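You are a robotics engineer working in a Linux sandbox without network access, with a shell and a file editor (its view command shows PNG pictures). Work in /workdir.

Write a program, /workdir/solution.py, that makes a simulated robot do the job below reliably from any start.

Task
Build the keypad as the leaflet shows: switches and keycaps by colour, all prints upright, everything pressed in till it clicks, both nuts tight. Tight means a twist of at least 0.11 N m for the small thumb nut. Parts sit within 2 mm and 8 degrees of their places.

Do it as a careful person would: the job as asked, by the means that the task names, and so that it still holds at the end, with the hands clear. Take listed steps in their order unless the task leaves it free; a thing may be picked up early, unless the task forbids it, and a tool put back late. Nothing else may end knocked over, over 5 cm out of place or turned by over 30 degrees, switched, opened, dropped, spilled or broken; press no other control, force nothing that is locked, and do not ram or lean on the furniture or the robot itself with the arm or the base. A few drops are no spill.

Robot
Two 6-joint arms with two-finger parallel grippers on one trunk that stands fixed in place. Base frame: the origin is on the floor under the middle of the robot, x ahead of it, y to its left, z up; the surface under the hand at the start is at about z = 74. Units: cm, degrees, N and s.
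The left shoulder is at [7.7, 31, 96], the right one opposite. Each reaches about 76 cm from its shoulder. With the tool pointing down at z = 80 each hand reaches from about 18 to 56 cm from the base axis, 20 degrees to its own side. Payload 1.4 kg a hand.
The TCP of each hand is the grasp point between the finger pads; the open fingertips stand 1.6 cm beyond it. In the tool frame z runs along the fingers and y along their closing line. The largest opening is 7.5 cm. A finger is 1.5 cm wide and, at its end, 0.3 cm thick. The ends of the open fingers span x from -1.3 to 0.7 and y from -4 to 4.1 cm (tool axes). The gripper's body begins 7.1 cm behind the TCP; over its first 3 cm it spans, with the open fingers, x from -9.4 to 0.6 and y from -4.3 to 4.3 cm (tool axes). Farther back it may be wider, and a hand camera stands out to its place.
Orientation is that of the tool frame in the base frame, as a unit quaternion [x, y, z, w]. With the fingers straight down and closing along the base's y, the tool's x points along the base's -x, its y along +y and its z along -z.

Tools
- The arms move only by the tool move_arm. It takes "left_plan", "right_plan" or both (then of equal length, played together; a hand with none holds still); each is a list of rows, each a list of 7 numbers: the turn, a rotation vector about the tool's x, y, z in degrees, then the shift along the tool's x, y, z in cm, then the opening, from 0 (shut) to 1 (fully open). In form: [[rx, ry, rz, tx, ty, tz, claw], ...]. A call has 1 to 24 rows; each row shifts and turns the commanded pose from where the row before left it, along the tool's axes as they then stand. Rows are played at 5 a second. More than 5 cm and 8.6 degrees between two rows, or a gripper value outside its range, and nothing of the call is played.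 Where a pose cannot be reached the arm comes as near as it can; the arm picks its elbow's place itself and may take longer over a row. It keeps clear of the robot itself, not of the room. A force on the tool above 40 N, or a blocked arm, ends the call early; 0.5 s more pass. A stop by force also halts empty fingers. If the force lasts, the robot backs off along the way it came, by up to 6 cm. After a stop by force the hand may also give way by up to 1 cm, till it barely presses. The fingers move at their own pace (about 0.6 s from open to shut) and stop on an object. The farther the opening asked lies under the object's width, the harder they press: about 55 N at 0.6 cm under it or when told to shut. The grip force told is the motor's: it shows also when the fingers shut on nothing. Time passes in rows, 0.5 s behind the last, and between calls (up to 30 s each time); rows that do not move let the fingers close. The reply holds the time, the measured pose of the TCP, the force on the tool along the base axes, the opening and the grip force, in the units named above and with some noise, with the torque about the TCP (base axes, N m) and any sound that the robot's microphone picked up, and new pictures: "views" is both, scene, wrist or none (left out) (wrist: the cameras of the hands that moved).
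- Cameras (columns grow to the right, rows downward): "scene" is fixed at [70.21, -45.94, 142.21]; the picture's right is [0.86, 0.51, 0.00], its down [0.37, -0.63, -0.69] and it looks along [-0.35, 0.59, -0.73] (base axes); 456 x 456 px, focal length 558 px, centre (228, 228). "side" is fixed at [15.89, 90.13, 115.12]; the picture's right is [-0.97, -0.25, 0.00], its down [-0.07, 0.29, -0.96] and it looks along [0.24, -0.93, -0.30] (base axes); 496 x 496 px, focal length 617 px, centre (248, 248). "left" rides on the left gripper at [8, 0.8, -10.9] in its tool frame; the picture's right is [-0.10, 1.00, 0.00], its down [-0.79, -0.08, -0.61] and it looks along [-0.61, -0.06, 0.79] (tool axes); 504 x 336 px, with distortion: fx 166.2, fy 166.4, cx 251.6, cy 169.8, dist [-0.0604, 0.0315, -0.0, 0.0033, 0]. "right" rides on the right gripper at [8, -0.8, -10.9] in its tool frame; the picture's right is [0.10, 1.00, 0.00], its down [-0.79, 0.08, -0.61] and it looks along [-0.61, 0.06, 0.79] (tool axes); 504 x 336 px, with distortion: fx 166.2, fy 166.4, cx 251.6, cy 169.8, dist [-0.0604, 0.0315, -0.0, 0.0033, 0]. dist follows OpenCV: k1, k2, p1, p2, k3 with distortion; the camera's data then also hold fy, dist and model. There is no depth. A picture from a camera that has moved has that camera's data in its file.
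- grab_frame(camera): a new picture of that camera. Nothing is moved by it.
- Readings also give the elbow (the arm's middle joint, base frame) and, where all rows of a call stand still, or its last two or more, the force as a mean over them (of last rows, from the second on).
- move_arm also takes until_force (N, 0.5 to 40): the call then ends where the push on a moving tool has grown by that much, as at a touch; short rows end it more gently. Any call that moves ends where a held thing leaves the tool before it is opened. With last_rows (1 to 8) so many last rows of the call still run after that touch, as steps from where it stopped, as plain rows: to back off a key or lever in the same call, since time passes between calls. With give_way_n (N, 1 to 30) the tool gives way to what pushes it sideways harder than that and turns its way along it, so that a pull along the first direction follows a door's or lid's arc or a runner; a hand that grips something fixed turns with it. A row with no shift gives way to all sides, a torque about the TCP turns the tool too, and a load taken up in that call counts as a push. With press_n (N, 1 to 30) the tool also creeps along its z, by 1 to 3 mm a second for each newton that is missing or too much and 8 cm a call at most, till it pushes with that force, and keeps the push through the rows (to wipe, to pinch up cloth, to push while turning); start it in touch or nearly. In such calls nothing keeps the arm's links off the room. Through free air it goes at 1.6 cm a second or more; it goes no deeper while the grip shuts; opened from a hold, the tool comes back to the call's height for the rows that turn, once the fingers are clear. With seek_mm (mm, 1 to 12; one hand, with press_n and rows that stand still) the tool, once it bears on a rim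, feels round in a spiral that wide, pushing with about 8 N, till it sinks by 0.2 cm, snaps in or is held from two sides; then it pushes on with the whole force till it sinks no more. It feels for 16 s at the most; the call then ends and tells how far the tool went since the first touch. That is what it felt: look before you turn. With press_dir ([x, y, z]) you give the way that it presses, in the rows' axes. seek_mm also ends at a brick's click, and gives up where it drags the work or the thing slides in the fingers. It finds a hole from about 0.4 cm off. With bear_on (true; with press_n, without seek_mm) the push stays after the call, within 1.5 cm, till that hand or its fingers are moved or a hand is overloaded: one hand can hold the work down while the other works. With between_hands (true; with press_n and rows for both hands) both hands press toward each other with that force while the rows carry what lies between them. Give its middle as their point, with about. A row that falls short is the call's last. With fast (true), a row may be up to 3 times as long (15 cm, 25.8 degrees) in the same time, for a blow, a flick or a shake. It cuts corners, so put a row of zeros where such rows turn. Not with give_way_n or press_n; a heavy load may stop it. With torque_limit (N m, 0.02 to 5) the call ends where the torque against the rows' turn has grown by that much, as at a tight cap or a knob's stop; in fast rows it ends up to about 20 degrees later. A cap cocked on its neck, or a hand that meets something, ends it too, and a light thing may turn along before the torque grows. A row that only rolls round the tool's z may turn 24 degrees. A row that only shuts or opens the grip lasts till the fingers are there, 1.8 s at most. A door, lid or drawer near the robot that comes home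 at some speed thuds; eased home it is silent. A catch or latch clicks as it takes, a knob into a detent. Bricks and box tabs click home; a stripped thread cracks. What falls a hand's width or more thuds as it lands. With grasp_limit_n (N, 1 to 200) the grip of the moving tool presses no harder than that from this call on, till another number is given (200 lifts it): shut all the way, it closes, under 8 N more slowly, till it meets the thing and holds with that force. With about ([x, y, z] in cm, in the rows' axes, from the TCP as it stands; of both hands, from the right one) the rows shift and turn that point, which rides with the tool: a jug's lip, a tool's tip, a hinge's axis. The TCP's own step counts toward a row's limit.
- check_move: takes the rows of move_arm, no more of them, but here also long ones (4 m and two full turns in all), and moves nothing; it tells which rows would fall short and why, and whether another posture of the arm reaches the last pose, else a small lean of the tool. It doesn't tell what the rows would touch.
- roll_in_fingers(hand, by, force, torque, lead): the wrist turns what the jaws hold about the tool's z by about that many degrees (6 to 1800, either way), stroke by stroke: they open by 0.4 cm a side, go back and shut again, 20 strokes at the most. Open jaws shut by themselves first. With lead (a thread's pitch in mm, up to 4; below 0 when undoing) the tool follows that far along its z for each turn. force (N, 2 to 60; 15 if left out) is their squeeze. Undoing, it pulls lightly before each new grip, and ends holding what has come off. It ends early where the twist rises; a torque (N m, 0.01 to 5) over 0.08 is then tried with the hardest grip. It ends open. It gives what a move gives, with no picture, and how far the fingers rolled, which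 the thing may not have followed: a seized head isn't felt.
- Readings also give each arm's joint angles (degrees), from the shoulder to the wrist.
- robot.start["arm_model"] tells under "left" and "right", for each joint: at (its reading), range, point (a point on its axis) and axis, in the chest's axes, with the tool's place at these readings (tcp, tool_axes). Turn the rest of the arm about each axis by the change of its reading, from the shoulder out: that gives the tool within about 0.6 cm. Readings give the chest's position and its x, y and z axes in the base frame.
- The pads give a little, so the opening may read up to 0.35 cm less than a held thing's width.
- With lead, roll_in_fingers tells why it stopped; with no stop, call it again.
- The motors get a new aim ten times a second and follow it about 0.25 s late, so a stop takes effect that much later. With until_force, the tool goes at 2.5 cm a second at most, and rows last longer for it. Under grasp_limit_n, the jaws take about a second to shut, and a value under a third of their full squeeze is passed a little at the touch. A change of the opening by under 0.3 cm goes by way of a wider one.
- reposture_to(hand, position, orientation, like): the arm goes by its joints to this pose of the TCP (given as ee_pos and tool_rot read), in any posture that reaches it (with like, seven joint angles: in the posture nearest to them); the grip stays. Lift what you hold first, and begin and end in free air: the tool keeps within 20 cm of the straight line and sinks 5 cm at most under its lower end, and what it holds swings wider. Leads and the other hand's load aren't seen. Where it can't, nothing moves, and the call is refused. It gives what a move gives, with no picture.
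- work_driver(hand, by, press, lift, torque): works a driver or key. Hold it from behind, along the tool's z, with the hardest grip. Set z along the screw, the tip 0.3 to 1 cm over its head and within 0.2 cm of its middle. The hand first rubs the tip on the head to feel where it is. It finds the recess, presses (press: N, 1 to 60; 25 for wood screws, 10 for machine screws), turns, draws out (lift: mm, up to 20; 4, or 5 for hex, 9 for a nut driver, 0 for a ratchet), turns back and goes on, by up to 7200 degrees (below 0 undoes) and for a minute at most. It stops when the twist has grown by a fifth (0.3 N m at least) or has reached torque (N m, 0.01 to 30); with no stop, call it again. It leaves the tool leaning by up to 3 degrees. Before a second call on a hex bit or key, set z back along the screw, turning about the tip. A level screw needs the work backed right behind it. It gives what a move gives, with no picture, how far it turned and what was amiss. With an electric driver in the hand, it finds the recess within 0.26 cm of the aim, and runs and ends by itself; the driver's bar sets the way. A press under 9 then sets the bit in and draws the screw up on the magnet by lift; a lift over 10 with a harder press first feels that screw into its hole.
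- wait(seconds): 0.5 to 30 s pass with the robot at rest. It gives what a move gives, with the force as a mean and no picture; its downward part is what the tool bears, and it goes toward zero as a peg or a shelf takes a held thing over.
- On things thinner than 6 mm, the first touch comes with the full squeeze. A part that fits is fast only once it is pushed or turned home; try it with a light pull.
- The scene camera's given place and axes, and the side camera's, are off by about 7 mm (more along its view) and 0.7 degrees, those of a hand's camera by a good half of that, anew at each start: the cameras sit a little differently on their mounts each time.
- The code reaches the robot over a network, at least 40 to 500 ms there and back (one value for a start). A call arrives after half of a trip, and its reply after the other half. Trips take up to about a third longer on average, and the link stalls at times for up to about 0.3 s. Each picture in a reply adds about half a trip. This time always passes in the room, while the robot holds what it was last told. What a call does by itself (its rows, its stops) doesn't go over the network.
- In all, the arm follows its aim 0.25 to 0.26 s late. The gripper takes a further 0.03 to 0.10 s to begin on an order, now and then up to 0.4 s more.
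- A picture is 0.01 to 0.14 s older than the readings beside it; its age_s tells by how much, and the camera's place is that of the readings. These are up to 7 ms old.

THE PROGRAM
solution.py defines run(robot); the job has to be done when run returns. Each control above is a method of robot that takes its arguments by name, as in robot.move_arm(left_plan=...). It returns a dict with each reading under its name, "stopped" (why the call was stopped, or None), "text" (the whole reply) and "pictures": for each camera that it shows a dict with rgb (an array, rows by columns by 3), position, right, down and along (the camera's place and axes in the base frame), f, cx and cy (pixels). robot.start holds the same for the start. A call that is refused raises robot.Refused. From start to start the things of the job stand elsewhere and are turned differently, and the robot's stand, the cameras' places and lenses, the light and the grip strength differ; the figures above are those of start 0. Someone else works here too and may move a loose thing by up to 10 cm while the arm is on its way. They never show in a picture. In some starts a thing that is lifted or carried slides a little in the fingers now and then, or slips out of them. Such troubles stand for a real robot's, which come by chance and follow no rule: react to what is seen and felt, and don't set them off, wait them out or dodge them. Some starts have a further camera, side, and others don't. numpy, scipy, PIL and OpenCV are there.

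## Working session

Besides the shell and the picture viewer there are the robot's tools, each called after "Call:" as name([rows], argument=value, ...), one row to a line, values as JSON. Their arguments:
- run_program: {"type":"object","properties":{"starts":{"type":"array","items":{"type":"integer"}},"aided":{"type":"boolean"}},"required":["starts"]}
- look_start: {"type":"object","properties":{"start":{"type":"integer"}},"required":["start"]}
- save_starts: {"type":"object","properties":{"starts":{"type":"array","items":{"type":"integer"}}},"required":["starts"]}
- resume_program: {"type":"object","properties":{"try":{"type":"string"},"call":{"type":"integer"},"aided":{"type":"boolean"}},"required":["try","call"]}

Start 0 reads:
time_s: 0.0
left_ee_pos: [27.27, 44.59, 101.13]
left_tool_rot: [-0.002, 1.0, 0.005, -0.001]
left_wrist_force: [-0.4, 0.2, -0.3]
left_torque: [0.01, 0.01, 0.02]
left_grip_width: 7.51
left_finger_force: 0.1
left_joint angles: [-29.4, 5.2, 0.0, 92.1, 82.5, 90.5, -29.2]
left_elbow: [9.79, 32.1, 122.31]
right_ee_pos: [33.04, -21.49, 96.04]
right_tool_rot: [0.0, 1.0, 0.004, 0.0]
right_wrist_force: [-0.9, -0.1, -0.1]
right_torque: [-0.03, 0.02, 0.0]
right_grip_width: 7.51
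right_finger_force: 0.0
right_joint angles: [14.9, 11.7, 0.0, 96.0, 72.1, 89.5, 14.9]
right_elbow: [13.09, -28.1, 121.81]
chest position: [-0.0, 0.02, 96.01]
chest axes: [[1.0, 0.0, 0.0], [0.0, 1.0, 0.0], [0.0, 0.0, 1.0]]
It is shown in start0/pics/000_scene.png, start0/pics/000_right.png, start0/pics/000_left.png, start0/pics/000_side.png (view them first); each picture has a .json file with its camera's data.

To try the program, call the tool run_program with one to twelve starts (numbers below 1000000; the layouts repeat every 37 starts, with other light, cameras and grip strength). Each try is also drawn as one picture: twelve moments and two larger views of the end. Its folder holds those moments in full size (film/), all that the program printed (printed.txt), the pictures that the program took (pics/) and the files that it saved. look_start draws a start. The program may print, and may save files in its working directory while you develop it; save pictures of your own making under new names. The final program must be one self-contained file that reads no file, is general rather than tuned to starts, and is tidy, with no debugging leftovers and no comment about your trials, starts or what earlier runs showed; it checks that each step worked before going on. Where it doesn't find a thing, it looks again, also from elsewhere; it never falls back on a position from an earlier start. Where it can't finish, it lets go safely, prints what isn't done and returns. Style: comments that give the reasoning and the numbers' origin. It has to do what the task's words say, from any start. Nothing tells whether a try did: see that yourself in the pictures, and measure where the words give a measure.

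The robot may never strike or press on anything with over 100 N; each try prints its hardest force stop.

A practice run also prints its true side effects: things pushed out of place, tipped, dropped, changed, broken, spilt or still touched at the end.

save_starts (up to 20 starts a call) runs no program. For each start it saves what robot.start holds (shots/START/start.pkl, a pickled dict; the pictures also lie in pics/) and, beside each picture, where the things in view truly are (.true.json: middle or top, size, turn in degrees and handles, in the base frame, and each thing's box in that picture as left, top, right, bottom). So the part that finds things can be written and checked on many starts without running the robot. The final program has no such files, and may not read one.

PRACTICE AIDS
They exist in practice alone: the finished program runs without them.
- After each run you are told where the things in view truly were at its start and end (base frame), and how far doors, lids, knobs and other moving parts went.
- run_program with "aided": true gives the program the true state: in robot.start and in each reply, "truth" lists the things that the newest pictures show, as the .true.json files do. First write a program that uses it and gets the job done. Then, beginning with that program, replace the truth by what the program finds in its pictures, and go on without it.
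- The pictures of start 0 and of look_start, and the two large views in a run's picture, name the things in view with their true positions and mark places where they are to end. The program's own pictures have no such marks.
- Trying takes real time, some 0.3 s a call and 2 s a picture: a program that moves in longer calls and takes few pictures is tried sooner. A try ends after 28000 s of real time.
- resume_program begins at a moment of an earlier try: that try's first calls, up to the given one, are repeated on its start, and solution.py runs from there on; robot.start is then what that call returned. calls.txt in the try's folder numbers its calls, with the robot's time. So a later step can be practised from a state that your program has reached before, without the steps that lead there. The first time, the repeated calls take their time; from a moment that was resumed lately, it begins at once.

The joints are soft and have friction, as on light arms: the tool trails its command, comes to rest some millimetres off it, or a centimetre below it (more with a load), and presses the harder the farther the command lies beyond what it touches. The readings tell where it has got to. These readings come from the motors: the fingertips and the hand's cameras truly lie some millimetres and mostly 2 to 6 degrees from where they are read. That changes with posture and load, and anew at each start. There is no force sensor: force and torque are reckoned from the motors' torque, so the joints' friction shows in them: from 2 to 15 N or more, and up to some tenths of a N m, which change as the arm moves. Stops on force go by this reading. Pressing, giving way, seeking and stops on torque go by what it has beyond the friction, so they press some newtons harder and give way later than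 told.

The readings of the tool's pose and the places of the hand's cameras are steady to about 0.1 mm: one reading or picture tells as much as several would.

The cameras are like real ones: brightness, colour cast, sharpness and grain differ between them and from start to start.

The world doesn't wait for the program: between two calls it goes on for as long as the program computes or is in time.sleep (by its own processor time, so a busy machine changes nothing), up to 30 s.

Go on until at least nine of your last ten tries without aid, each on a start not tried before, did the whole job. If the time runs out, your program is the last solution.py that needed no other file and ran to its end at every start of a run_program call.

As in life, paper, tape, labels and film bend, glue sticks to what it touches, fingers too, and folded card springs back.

```bash
cd /workdir; ls -laR . | head -50; nproc; free -g; python3 -V; python3 -c "import cv2, numpy, scipy; print(cv2.__version__, numpy.__version__, scipy.__version__)"; pip list 2>/dev/null
```

```text
.:
total 16
drwxr-xr-x  4 agent agent 4096 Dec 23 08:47 .
drwxr-xr-x 22 root  root  4096 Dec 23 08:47 ..
drwxr-xr-x  2 agent agent 4096 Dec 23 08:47 pics
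drwxr-xr-x  3 agent agent 4096 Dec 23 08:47 start0

./pics:
total 8
drwxr-xr-x 2 agent agent 4096 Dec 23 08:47 .
drwxr-xr-x 4 agent agent 4096 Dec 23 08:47 ..

./start0:
total 12
drwxr-xr-x 3 agent agent 4096 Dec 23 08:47 .
drwxr-xr-x 4 agent agent 4096 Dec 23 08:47 ..
drwxr-xr-x 2 agent agent 4096 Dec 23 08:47 pics

./start0/pics:
total 1316
drwxr-xr-x 2 agent agent   4096 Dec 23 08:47 .
drwxr-xr-x 3 agent agent   4096 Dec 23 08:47 ..
-rw-r--r-- 1 agent agent    270 Jan  1  1970 000_left.json
-rw-r--r-- 1 agent agent 261225 Jan  1  1970 000_left.png
-rw-r--r-- 1 agent agent    272 Jan  1  1970 000_right.json
-rw-r--r-- 1 agent agent 292311 Jan  1  1970 000_right.png
-rw-r--r-- 1 agent agent    195 Jan  1  1970 000_scene.json
-rw-r--r-- 1 agent agent 358995 Jan  1  1970 000_scene.png
-rw-r--r-- 1 agent agent    196 Jan  1  1970 000_side.json
-rw-r--r-- 1 agent agent 405005 Jan  1  1970 000_side.png
2
               total        used        free      shared  buff/cache   available
Mem:               3           0           3           0           0           3
Swap:              0           0           0
Python 3.13.15
4.12.0 2.3.5 1.16.1
```

View /workdir/start0/pics/000_scene.png

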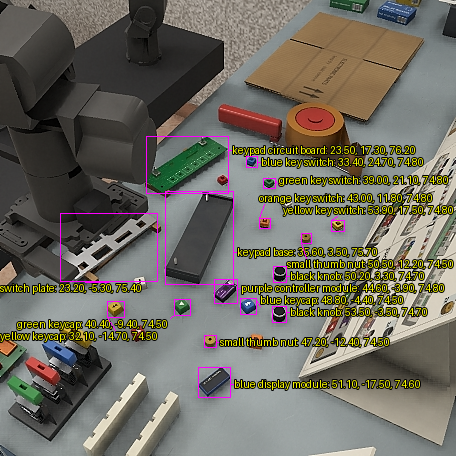

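View /workdir/start0/pics/000_right.png

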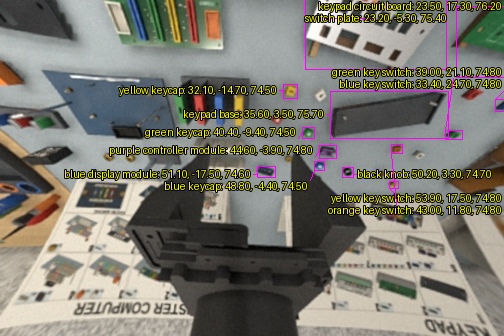

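View /workdir/start0/pics/000_left.png

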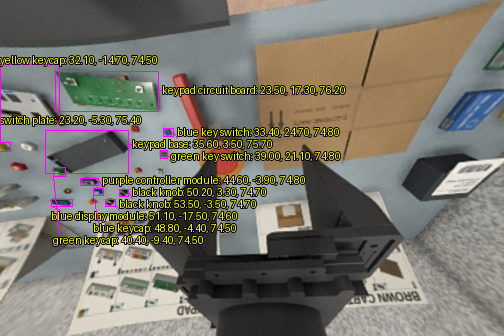

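View /workdir/start0/pics/000_side.png

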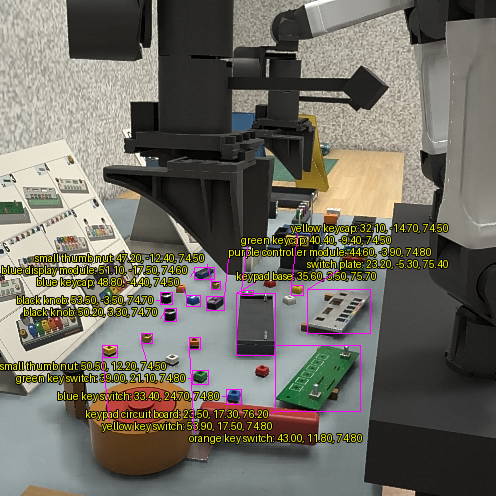

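Call:
save_starts(starts=[0,1,2,3,4,5,6,7,8,9,10,11,12,13,14,15,16,17,18,19])

```text
shots/0: start.pkl, pics/000_scene.true.json, pics/000_right.true.json, pics/000_left.true.json, pics/000_side.true.json
shots/1: start.pkl, pics/000_scene.true.json, pics/000_right.true.json, pics/000_left.true.json, pics/000_side.true.json
shots/2: start.pkl, pics/000_scene.true.json, pics/000_right.true.json, pics/000_left.true.json, pics/000_side.true.json
shots/3: start.pkl, pics/000_scene.true.json, pics/000_right.true.json, pics/000_left.true.json, pics/000_side.true.json
shots/4: start.pkl, pics/000_scene.true.json, pics/000_right.true.json, pics/000_left.true.json, pics/000_side.true.json
shots/5: start.pkl, pics/000_scene.true.json, pics/000_right.true.json, pics/000_left.true.json, pics/000_side.true.json
shots/6: start.pkl, pics/000_scene.true.json, pics/000_right.true.json, pics/000_left.true.json, pics/000_side.true.json
shots/7: start.pkl, pics/000_scene.true.json, pics/000_right.true.json, pics/000_left.true.json, pics/000_side.true.json
shots/8: start.pkl, pics/000_scene.true.json, pics/000_right.true.json, pics/000_left.true.json, pics/000_side.true.json
shots/9: start.pkl, pics/000_scene.true.json, pics/000_right.true.json, pics/000_left.true.json, pics/000_side.true.json
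shots/10: start.pkl, pics/000_scene.true.json, pics/000_right.true.json, pics/000_left.true.json, pics/000_side.true.json
shots/11: start.pkl, pics/000_scene.true.json, pics/000_right.true.json, pics/000_left.true.json, pics/000_side.true.json
shots/12: start.pkl, pics/000_scene.true.json, pics/000_right.true.json, pics/000_left.true.json, pics/000_side.true.json
shots/13: start.pkl, pics/000_scene.true.json, pics/000_right.true.json, pics/000_left.true.json, pics/000_side.true.json
shots/14: start.pkl, pics/000_scene.true.json, pics/000_right.true.json, pics/000_left.true.json, pics/000_side.true.json
shots/15: start.pkl, pics/000_scene.true.json, pics/000_right.true.json, pics/000_left.true.json, pics/000_side.true.json
shots/16: start.pkl, pics/000_scene.true.json, pics/000_right.true.json, pics/000_left.true.json, pics/000_side.true.json
shots/17: start.pkl, pics/000_scene.true.json, pics/000_right.true.json, pics/000_left.true.json, pics/000_side.true.json
shots/18: start.pkl, pics/000_scene.true.json, pics/000_right.true.json, pics/000_left.true.json, pics/000_side.true.json
shots/19: start.pkl, pics/000_scene.true.json, pics/000_right.true.json, pics/000_left.true.json, pics/000_side.true.json
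```

```bash
cd /workdir; cat start0/pics/*.json
```

```text
{"position": [19.34, 45.2, 112.01], "right": [0.0938, 0.9956, 0.0092], "down": [0.788, -0.0799, 0.6106], "along": [0.6086, -0.0501, -0.792], "f": 166.2, "cx": 251.6, "cy": 169.8, "fy": 166.4, "dist": [-0.0604, 0.0315, -0.0, 0.0033, 0], "model": "radial", "age_s": 0.032}{"position": [25.05, -22.29, 106.91], "right": [-0.0983, 0.9951, 0.0079], "down": [0.787, 0.0729, 0.6126], "along": [0.6091, 0.0665, -0.7904], "f": 166.2, "cx": 251.6, "cy": 169.8, "fy": 166.4, "dist": [-0.0604, 0.0315, -0.0, 0.0033, 0], "model": "radial", "age_s": 0.036}{"position": [70.21, -45.94, 142.21], "right": [0.862, 0.5069, 0.0], "down": [0.3676, -0.6251, -0.6886], "along": [-0.3491, 0.5935, -0.7252], "f": 557.6, "cx": 228.0, "cy": 228.0, "age_s": 0.034}{"position": [15.89, 90.13, 115.12], "right": [-0.9685, -0.2489, 0.0], "down": [-0.0735, 0.2861, -0.9554], "along": [0.2378, -0.9253, -0.2953], "f": 616.8, "cx": 248.0, "cy": 248.0, "age_s": 0.05}
```

```bash
cd /workdir; ls shots/0 shots/0/pics; python3 -c "
import json
for c in ['scene','right','left','side']:
    d=json.load(open(f'shots/0/pics/000_{c}.true.json'))
    print(c, type(d))
    if isinstance(d,dict):
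        for k,v in d.items():
            if isinstance(v,list):
                print(k)
                for x in v: print('  ',x)
            else: print(k,v)
    else:
        for x in d: print('  ',x)
"; python3 -c "
import pickle
d=pickle.load(open('shots/0/start.pkl','rb'))
for k,v in d.items():
    if k=='pictures':
        for c,p in v.items(): print(c,{a:(b.shape if a=='rgb' else b) for a,b in p.items()})
    else: print(k,':',v)
"
```

```text
shots/0:
pics
start.pkl

shots/0/pics:
000_left.json
000_left.png
000_left.true.json
000_right.json
000_right.png
000_right.true.json
000_scene.json
000_scene.png
000_scene.true.json
000_side.json
000_side.png
000_side.true.json
scene <class 'dict'>
time_s 0.0
things
   {'name': 'keypad base', 'centre': [35.6, 3.5, 75.7], 'size': [17.8, 5.6, 3.3], 'yaw': -77.0, 'tilt': 0, 'foot_top_z': [74.0, 77.3], 'box': [165, 191, 233, 284]}
   {'name': 'keypad circuit board', 'centre': [23.5, 17.3, 76.2], 'size': [16.8, 5.6, 2.1], 'yaw': 78.0, 'tilt': 0, 'foot_top_z': [75.2, 77.3], 'box': [146, 136, 228, 193]}
   {'name': 'switch plate', 'centre': [23.2, -5.3, 75.4], 'size': [16.8, 5.6, 0.5], 'yaw': -102.0, 'tilt': 0, 'foot_top_z': [75.2, 75.7], 'box': [60, 213, 157, 281]}
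   {'name': 'small thumb nut', 'centre': [50.5, 12.2, 74.5], 'size': [1.6, 1.6, 1.1], 'yaw': -76.0, 'tilt': 0, 'foot_top_z': [74.0, 75.1], 'box': [301, 233, 311, 243]}
   {'name': 'black knob', 'centre': [50.2, 3.3, 74.7], 'size': [2.0, 2.0, 1.5], 'yaw': -159.0, 'tilt': 0, 'foot_top_z': [74.0, 75.5], 'box': [273, 266, 286, 282]}
   {'name': 'small thumb nut', 'centre': [47.2, -12.4, 74.5], 'size': [1.6, 1.6, 1.1], 'yaw': -85.0, 'tilt': 0, 'foot_top_z': [74.0, 75.1], 'box': [204, 335, 216, 347]}
   {'name': 'black knob', 'centre': [53.5, -3.5, 74.7], 'size': [2.0, 2.0, 1.5], 'yaw': 149.0, 'tilt': 0, 'foot_top_z': [74.0, 75.5], 'box': [272, 306, 286, 322]}
   {'name': 'blue display module', 'centre': [51.1, -17.5, 74.6], 'size': [4.0, 1.9, 1.3], 'yaw': -109.0, 'tilt': 0, 'foot_top_z': [74.0, 75.3], 'box': [198, 367, 230, 397]}
   {'name': 'purple controller module', 'centre': [44.6, -3.9, 74.8], 'size': [3.4, 1.8, 1.6], 'yaw': 80.0, 'tilt': 0, 'foot_top_z': [74.0, 75.6], 'box': [214, 279, 237, 303]}
   {'name': 'blue key switch', 'centre': [33.4, 24.7, 74.8], 'size': [1.6, 1.6, 1.5], 'yaw': -91.0, 'tilt': 0, 'foot_top_z': [74.0, 75.5], 'box': [246, 156, 257, 167]}
   {'name': 'blue keycap', 'centre': [48.8, -4.4, 74.5], 'size': [1.8, 1.8, 1.1], 'yaw': -114.0, 'tilt': 0, 'foot_top_z': [74.0, 75.1], 'box': [240, 298, 256, 314]}
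   {'name': 'green key switch', 'centre': [39.0, 21.1, 74.8], 'size': [1.6, 1.6, 1.5], 'yaw': 74.0, 'tilt': 0, 'foot_top_z': [74.0, 75.5], 'box': [263, 178, 275, 188]}
   {'name': 'green keycap', 'centre': [40.4, -9.4, 74.5], 'size': [1.8, 1.8, 1.1], 'yaw': -111.0, 'tilt': 0, 'foot_top_z': [74.0, 75.1], 'box': [174, 299, 190, 315]}
   {'name': 'yellow key switch', 'centre': [53.9, 17.5, 74.8], 'size': [1.6, 1.6, 1.5], 'yaw': -115.0, 'tilt': 0, 'foot_top_z': [74.0, 75.5], 'box': [331, 220, 344, 231]}
   {'name': 'yellow keycap', 'centre': [32.1, -14.7, 74.5], 'size': [1.8, 1.8, 1.1], 'yaw': -105.0, 'tilt': 0, 'foot_top_z': [74.0, 75.1], 'box': [107, 301, 124, 317]}
   {'name': 'orange key switch', 'centre': [43.0, 11.8, 74.8], 'size': [1.6, 1.6, 1.5], 'yaw': -71.0, 'tilt': 0, 'foot_top_z': [74.0, 75.5], 'box': [259, 218, 270, 228]}
right <class 'dict'>
time_s 0.0
things
   {'name': 'keypad base', 'centre': [35.6, 3.5, 75.7], 'size': [17.8, 5.6, 3.3], 'yaw': -77.0, 'tilt': 0, 'foot_top_z': [74.0, 77.3], 'box': [330, 91, 448, 138]}
   {'name': 'keypad circuit board', 'centre': [23.5, 17.3, 76.2], 'size': [16.8, 5.6, 2.1], 'yaw': 78.0, 'tilt': 0, 'foot_top_z': [75.2, 77.3], 'box': [456, -105, 767, 77]}
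   {'name': 'switch plate', 'centre': [23.2, -5.3, 75.4], 'size': [16.8, 5.6, 0.5], 'yaw': -102.0, 'tilt': 0, 'foot_top_z': [75.2, 75.7], 'box': [305, -32, 446, 69]}
   {'name': 'small thumb nut', 'centre': [50.5, 12.2, 74.5], 'size': [1.6, 1.6, 1.1], 'yaw': -76.0, 'tilt': 0, 'foot_top_z': [74.0, 75.1]}
   {'name': 'black knob', 'centre': [50.2, 3.3, 74.7], 'size': [2.0, 2.0, 1.5], 'yaw': -159.0, 'tilt': 0, 'foot_top_z': [74.0, 75.5], 'box': [342, 167, 353, 177]}
   {'name': 'small thumb nut', 'centre': [47.2, -12.4, 74.5], 'size': [1.6, 1.6, 1.1], 'yaw': -85.0, 'tilt': 0, 'foot_top_z': [74.0, 75.1]}
   {'name': 'black knob', 'centre': [53.5, -3.5, 74.7], 'size': [2.0, 2.0, 1.5], 'yaw': 149.0, 'tilt': 0, 'foot_top_z': [74.0, 75.5]}
   {'name': 'blue display module', 'centre': [51.1, -17.5, 74.6], 'size': [4.0, 1.9, 1.3], 'yaw': -109.0, 'tilt': 0, 'foot_top_z': [74.0, 75.3], 'box': [257, 166, 275, 177]}
   {'name': 'purple controller module', 'centre': [44.6, -3.9, 74.8], 'size': [3.4, 1.8, 1.6], 'yaw': 80.0, 'tilt': 0, 'foot_top_z': [74.0, 75.6], 'box': [319, 145, 336, 158]}
   {'name': 'blue key switch', 'centre': [33.4, 24.7, 74.8], 'size': [1.6, 1.6, 1.5], 'yaw': -91.0, 'tilt': 0, 'foot_top_z': [74.0, 75.5], 'box': [495, 99, 524, 111]}
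   {'name': 'blue keycap', 'centre': [48.8, -4.4, 74.5], 'size': [1.8, 1.8, 1.1], 'yaw': -114.0, 'tilt': 0, 'foot_top_z': [74.0, 75.1], 'box': [314, 161, 324, 170]}
   {'name': 'green key switch', 'centre': [39.0, 21.1, 74.8], 'size': [1.6, 1.6, 1.5], 'yaw': 74.0, 'tilt': 0, 'foot_top_z': [74.0, 75.5], 'box': [445, 130, 462, 139]}
   {'name': 'green keycap', 'centre': [40.4, -9.4, 74.5], 'size': [1.8, 1.8, 1.1], 'yaw': -111.0, 'tilt': 0, 'foot_top_z': [74.0, 75.1], 'box': [302, 127, 314, 138]}
   {'name': 'yellow key switch', 'centre': [53.9, 17.5, 74.8], 'size': [1.6, 1.6, 1.5], 'yaw': -115.0, 'tilt': 0, 'foot_top_z': [74.0, 75.5], 'box': [389, 181, 398, 188]}
   {'name': 'yellow keycap', 'centre': [32.1, -14.7, 74.5], 'size': [1.8, 1.8, 1.1], 'yaw': -105.0, 'tilt': 0, 'foot_top_z': [74.0, 75.1], 'box': [283, 84, 297, 98]}
   {'name': 'orange key switch', 'centre': [43.0, 11.8, 74.8], 'size': [1.6, 1.6, 1.5], 'yaw': -71.0, 'tilt': 0, 'foot_top_z': [74.0, 75.5], 'box': [391, 144, 402, 153]}
left <class 'dict'>
time_s 0.0
things
   {'name': 'keypad base', 'centre': [35.6, 3.5, 75.7], 'size': [17.8, 5.6, 3.3], 'yaw': -77.0, 'tilt': 0, 'foot_top_z': [74.0, 77.3], 'box': [45, 130, 128, 173]}
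   {'name': 'keypad circuit board', 'centre': [23.5, 17.3, 76.2], 'size': [16.8, 5.6, 2.1], 'yaw': 78.0, 'tilt': 0, 'foot_top_z': [75.2, 77.3], 'box': [55, 71, 158, 111]}
   {'name': 'switch plate', 'centre': [23.2, -5.3, 75.4], 'size': [16.8, 5.6, 0.5], 'yaw': -102.0, 'tilt': 0, 'foot_top_z': [75.2, 75.7], 'box': [-149, 64, 59, 123]}
   {'name': 'small thumb nut', 'centre': [50.5, 12.2, 74.5], 'size': [1.6, 1.6, 1.1], 'yaw': -76.0, 'tilt': 0, 'foot_top_z': [74.0, 75.1]}
   {'name': 'black knob', 'centre': [50.2, 3.3, 74.7], 'size': [2.0, 2.0, 1.5], 'yaw': -159.0, 'tilt': 0, 'foot_top_z': [74.0, 75.5], 'box': [119, 189, 128, 196]}
   {'name': 'small thumb nut', 'centre': [47.2, -12.4, 74.5], 'size': [1.6, 1.6, 1.1], 'yaw': -85.0, 'tilt': 0, 'foot_top_z': [74.0, 75.1]}
   {'name': 'black knob', 'centre': [53.5, -3.5, 74.7], 'size': [2.0, 2.0, 1.5], 'yaw': 149.0, 'tilt': 0, 'foot_top_z': [74.0, 75.5], 'box': [105, 199, 115, 206]}
   {'name': 'blue display module', 'centre': [51.1, -17.5, 74.6], 'size': [4.0, 1.9, 1.3], 'yaw': -109.0, 'tilt': 0, 'foot_top_z': [74.0, 75.3], 'box': [51, 199, 72, 206]}
   {'name': 'purple controller module', 'centre': [44.6, -3.9, 74.8], 'size': [3.4, 1.8, 1.6], 'yaw': 80.0, 'tilt': 0, 'foot_top_z': [74.0, 75.6], 'box': [80, 178, 98, 185]}
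   {'name': 'blue key switch', 'centre': [33.4, 24.7, 74.8], 'size': [1.6, 1.6, 1.5], 'yaw': -91.0, 'tilt': 0, 'foot_top_z': [74.0, 75.5], 'box': [163, 128, 173, 136]}
   {'name': 'blue keycap', 'centre': [48.8, -4.4, 74.5], 'size': [1.8, 1.8, 1.1], 'yaw': -114.0, 'tilt': 0, 'foot_top_z': [74.0, 75.1], 'box': [93, 188, 103, 195]}
   {'name': 'green key switch', 'centre': [39.0, 21.1, 74.8], 'size': [1.6, 1.6, 1.5], 'yaw': 74.0, 'tilt': 0, 'foot_top_z': [74.0, 75.5], 'box': [160, 150, 167, 158]}
   {'name': 'green keycap', 'centre': [40.4, -9.4, 74.5], 'size': [1.8, 1.8, 1.1], 'yaw': -111.0, 'tilt': 0, 'foot_top_z': [74.0, 75.1], 'box': [53, 167, 65, 176]}
   {'name': 'yellow key switch', 'centre': [53.9, 17.5, 74.8], 'size': [1.6, 1.6, 1.5], 'yaw': -115.0, 'tilt': 0, 'foot_top_z': [74.0, 75.5]}
   {'name': 'yellow keycap', 'centre': [32.1, -14.7, 74.5], 'size': [1.8, 1.8, 1.1], 'yaw': -105.0, 'tilt': 0, 'foot_top_z': [74.0, 75.1], 'box': [-14, 142, 10, 151]}
   {'name': 'orange key switch', 'centre': [43.0, 11.8, 74.8], 'size': [1.6, 1.6, 1.5], 'yaw': -71.0, 'tilt': 0, 'foot_top_z': [74.0, 75.5]}
side <class 'dict'>
time_s 0.0
things
   {'name': 'keypad base', 'centre': [35.6, 3.5, 75.7], 'size': [17.8, 5.6, 3.3], 'yaw': -77.0, 'tilt': 0, 'foot_top_z': [74.0, 77.3], 'box': [236, 293, 275, 355]}
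   {'name': 'keypad circuit board', 'centre': [23.5, 17.3, 76.2], 'size': [16.8, 5.6, 2.1], 'yaw': 78.0, 'tilt': 0, 'foot_top_z': [75.2, 77.3], 'box': [275, 345, 360, 411]}
   {'name': 'switch plate', 'centre': [23.2, -5.3, 75.4], 'size': [16.8, 5.6, 0.5], 'yaw': -102.0, 'tilt': 0, 'foot_top_z': [75.2, 75.7], 'box': [307, 289, 370, 333]}
   {'name': 'small thumb nut', 'centre': [50.5, 12.2, 74.5], 'size': [1.6, 1.6, 1.1], 'yaw': -76.0, 'tilt': 0, 'foot_top_z': [74.0, 75.1], 'box': [141, 333, 152, 343]}
   {'name': 'black knob', 'centre': [50.2, 3.3, 74.7], 'size': [2.0, 2.0, 1.5], 'yaw': -159.0, 'tilt': 0, 'foot_top_z': [74.0, 75.5], 'box': [164, 308, 176, 321]}
   {'name': 'small thumb nut', 'centre': [47.2, -12.4, 74.5], 'size': [1.6, 1.6, 1.1], 'yaw': -85.0, 'tilt': 0, 'foot_top_z': [74.0, 75.1], 'box': [211, 281, 220, 289]}
   {'name': 'black knob', 'centre': [53.5, -3.5, 74.7], 'size': [2.0, 2.0, 1.5], 'yaw': 149.0, 'tilt': 0, 'foot_top_z': [74.0, 75.5], 'box': [160, 292, 172, 304]}
   {'name': 'blue display module', 'centre': [51.1, -17.5, 74.6], 'size': [4.0, 1.9, 1.3], 'yaw': -109.0, 'tilt': 0, 'foot_top_z': [74.0, 75.3], 'box': [194, 267, 214, 279]}
   {'name': 'purple controller module', 'centre': [44.6, -3.9, 74.8], 'size': [3.4, 1.8, 1.6], 'yaw': 80.0, 'tilt': 0, 'foot_top_z': [74.0, 75.6], 'box': [206, 296, 224, 310]}
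   {'name': 'blue key switch', 'centre': [33.4, 24.7, 74.8], 'size': [1.6, 1.6, 1.5], 'yaw': -91.0, 'tilt': 0, 'foot_top_z': [74.0, 75.5], 'box': [226, 389, 241, 404]}
   {'name': 'blue keycap', 'centre': [48.8, -4.4, 74.5], 'size': [1.8, 1.8, 1.1], 'yaw': -114.0, 'tilt': 0, 'foot_top_z': [74.0, 75.1], 'box': [186, 295, 200, 306]}
   {'name': 'green key switch', 'centre': [39.0, 21.1, 74.8], 'size': [1.6, 1.6, 1.5], 'yaw': 74.0, 'tilt': 0, 'foot_top_z': [74.0, 75.5], 'box': [192, 370, 208, 384]}
   {'name': 'green keycap', 'centre': [40.4, -9.4, 74.5], 'size': [1.8, 1.8, 1.1], 'yaw': -111.0, 'tilt': 0, 'foot_top_z': [74.0, 75.1], 'box': [241, 290, 253, 295]}
   {'name': 'yellow key switch', 'centre': [53.9, 17.5, 74.8], 'size': [1.6, 1.6, 1.5], 'yaw': -115.0, 'tilt': 0, 'foot_top_z': [74.0, 75.5], 'box': [102, 345, 117, 357]}
   {'name': 'yellow keycap', 'centre': [32.1, -14.7, 74.5], 'size': [1.8, 1.8, 1.1], 'yaw': -105.0, 'tilt': 0, 'foot_top_z': [74.0, 75.1], 'box': [291, 285, 303, 295]}
   {'name': 'orange key switch', 'centre': [43.0, 11.8, 74.8], 'size': [1.6, 1.6, 1.5], 'yaw': -71.0, 'tilt': 0, 'foot_top_z': [74.0, 75.5], 'box': [189, 337, 200, 349]}
stopped : None
text : time_s: 0.0
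left_ee_pos: [27.27, 44.59, 101.13]
left_tool_rot: [-0.002, 1.0, 0.005, -0.001]
left_wrist_force: [-0.4, 0.2, -0.3]
left_torque: [0.01, 0.01, 0.02]
left_grip_width: 7.51
left_finger_force: 0.1
left_joint angles: [-29.4, 5.2, 0.0, 92.1, 82.5, 90.5, -29.2]
left_elbow: [9.79, 32.1, 122.31]
right_ee_pos: [33.04, -21.49, 96.04]
right_tool_rot: [0.0, 1.0, 0.004, 0.0]
right_wrist_force: [-0.9, -0.1, -0.1]
right_torque: [-0.03, 0.02, 0.0]
right_grip_width: 7.51
right_finger_force: 0.0
right_joint angles: [14.9, 11.7, 0.0, 96.0, 72.1, 89.5, 14.9]
right_elbow: [13.09, -28.1, 121.81]
chest position: [-0.0, 0.02, 96.01]
chest axes: [[1.0, 0.0, 0.0], [0.0, 1.0, 0.0], [0.0, 0.0, 1.0]]
time_s : 0.0
left_ee_pos : [27.27, 44.59, 101.13]
left_tool_rot : [-0.002, 1.0, 0.005, -0.001]
left_wrist_force : [-0.4, 0.2, -0.3]
left_torque : [0.01, 0.01, 0.02]
left_grip_width : 7.51
left_finger_force : 0.1
left_joint angles : [-29.4, 5.2, 0.0, 92.1, 82.5, 90.5, -29.2]
left_elbow : [9.79, 32.1, 122.31]
right_ee_pos : [33.04, -21.49, 96.04]
right_tool_rot : [0.0, 1.0, 0.004, 0.0]
right_wrist_force : [-0.9, -0.1, -0.1]
right_torque : [-0.03, 0.02, 0.0]
right_grip_width : 7.51
right_finger_force : 0.0
right_joint angles : [14.9, 11.7, 0.0, 96.0, 72.1, 89.5, 14.9]
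right_elbow : [13.09, -28.1, 121.81]
chest position : [-0.0, 0.02, 96.01]
chest axes : [[1.0, 0.0, 0.0], [0.0, 1.0, 0.0], [0.0, 0.0, 1.0]]
scene {'position': array([ 70.21, -45.94, 142.21]), 'right': array([0.862 , 0.5069, 0.    ]), 'down': array([ 0.3676, -0.6251, -0.6886]), 'along': array([-0.3491,  0.5935, -0.7252]), 'f': 557.6, 'cx': 228.0, 'cy': 228.0, 'age_s': 0.034, 'rgb': (456, 456, 3)}
right {'position': array([ 25.05, -22.29, 106.91]), 'right': array([-0.0983,  0.9951,  0.0079]), 'down': array([0.787 , 0.0729, 0.6126]), 'along': array([ 0.6091,  0.0665, -0.7904]), 'f': 166.2, 'cx': 251.6, 'cy': 169.8, 'fy': 166.4, 'dist': array([-0.0604,  0.0315, -0.    ,  0.0033,  0.    ]), 'model': 'radial', 'age_s': 0.036, 'rgb': (336, 504, 3)}
left {'position': array([ 19.34,  45.2 , 112.01]), 'right': array([0.0938, 0.9956, 0.0092]), 'down': array([ 0.788 , -0.0799,  0.6106]), 'along': array([ 0.6086, -0.0501, -0.792 ]), 'f': 166.2, 'cx': 251.6, 'cy': 169.8, 'fy': 166.4, 'dist': array([-0.0604,  0.0315, -0.    ,  0.0033,  0.    ]), 'model': 'radial', 'age_s': 0.032, 'rgb': (336, 504, 3)}
side {'position': array([ 15.89,  90.13, 115.12]), 'right': array([-0.9685, -0.2489,  0.    ]), 'down': array([-0.0735,  0.2861, -0.9554]), 'along': array([ 0.2378, -0.9253, -0.2953]), 'f': 616.8, 'cx': 248.0, 'cy': 248.0, 'age_s': 0.05, 'rgb': (496, 496, 3)}
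arm_model : {'left': {'at': [-29.38, 5.18, 0.0, 92.06, 82.54, 90.54, -29.22], 'range': [[-148.0, 173.0], [-88.0, 118.0], [0.0, 0.0], [2.0, 175.0], [-88.0, 88.0], [2.0, 178.0], [-118.0, 118.0]], 'point': [[6.0, 30.0, -4.09], [7.74, 30.98, 0.0], [7.74, 30.98, 0.0], [9.82, 32.15, 26.29], [31.66, 44.44, 29.16], [35.12, 46.4, 21.77], [31.68, 44.5, 18.23]], 'axis': [[0.0, 0.0, -1.0], [-0.4906, 0.8714, 0.0], [0.0, 0.0, 0.0], [-0.4906, 0.8714, 0.0], [-0.4906, 0.8714, 0.0], [0.8714, 0.4906, 0.0039], [0.0012, -0.0101, 0.9999]], 'slides': [False, False, False, False, False, False, False], 'tcp': [27.26, 44.61, 5.14], 'tool_axes': [[-1.0, -0.0029, 0.0012], [-0.0029, 0.9999, 0.0101], [-0.0012, 0.0101, -0.9999]]}, 'right': {'at': [14.92, 11.74, 0.0, 96.04, 72.11, 89.51, 14.93], 'range': [[-148.0, 173.0], [-88.0, 118.0], [0.0, 0.0], [2.0, 175.0], [-88.0, 88.0], [2.0, 178.0], [-118.0, 118.0]], 'point': [[6.0, -30.0, -4.09], [7.93, -29.48, 0.0], [7.93, -29.48, 0.0], [13.12, -28.1, 25.85], [37.43, -21.62, 24.08], [41.27, -20.6, 16.69], [37.45, -21.59, 13.15]], 'axis': [[0.0, 0.0, 1.0], [-0.2575, 0.9663, 0.0], [0.0, 0.0, 0.0], [-0.2575, 0.9663, 0.0], [-0.2575, 0.9663, 0.0], [-0.9663, -0.2575, -0.002], [-0.0003, 0.0088, -1.0]], 'slides': [False, False, False, False, False, False, False], 'tcp': [33.04, -21.47, 0.05], 'tool_axes': [[-1.0, 0.0003, 0.0003], [0.0003, 1.0, 0.0088], [-0.0003, 0.0088, -1.0]]}}
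```

```bash
cd /workdir; mkdir -p tools v; cat > tools/mont.py <<'E'
import sys, cv2, numpy as np
def mont(files, out, cols, scale=1.0, crop=None, interp=cv2.INTER_CUBIC):
    ims=[]
    for f in files:
        im=cv2.imread(f) if isinstance(f,str) else f
        if crop: im=im[crop[1]:crop[3],crop[0]:crop[2]]
        im=cv2.resize(im,None,fx=scale,fy=scale,interpolation=interp if scale>=1 else cv2.INTER_AREA)
        if isinstance(f,str):
            cv2.putText(im,'/'.join(f.split('/')[-3:]).replace('/pics',''),(3,12),0,0.4,(0,255,255),1)
        ims.append(im)
    h=max(i.shape[0] for i in ims); w=max(i.shape[1] for i in ims)
    rows=(len(ims)+cols-1)//cols
    M=np.zeros((rows*h,cols*w,3),np.uint8)
    for k,i in enumerate(ims):
        M[k//cols*h:k//cols*h+i.shape[0],k%cols*w:k%cols*w+i.shape[1]]=i
    cv2.imwrite(out,M)
if __name__=='__main__':
    out=sys.argv[1]; cols=int(sys.argv[2]); sc=float(sys.argv[3]); a=sys.argv[4:]
    crop=None
    if a[0].startswith('crop='):
        crop=[int(x) for x in a[0][5:].split(',')]; a=a[1:]
    mont(a,out,cols,sc,crop)
E
python3 tools/mont.py v/a.png 1 3 shots/0/pics/000_scene.png; python3 tools/mont.py v/b.png 4 1 shots/{1,2,3,4,5,6,7,8,9,10,11,12}/pics/000_scene.png;  python3 tools/mont.py v/c.png 1 3 shots/0/pics/000_side.png
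```

```text
(no output)
```

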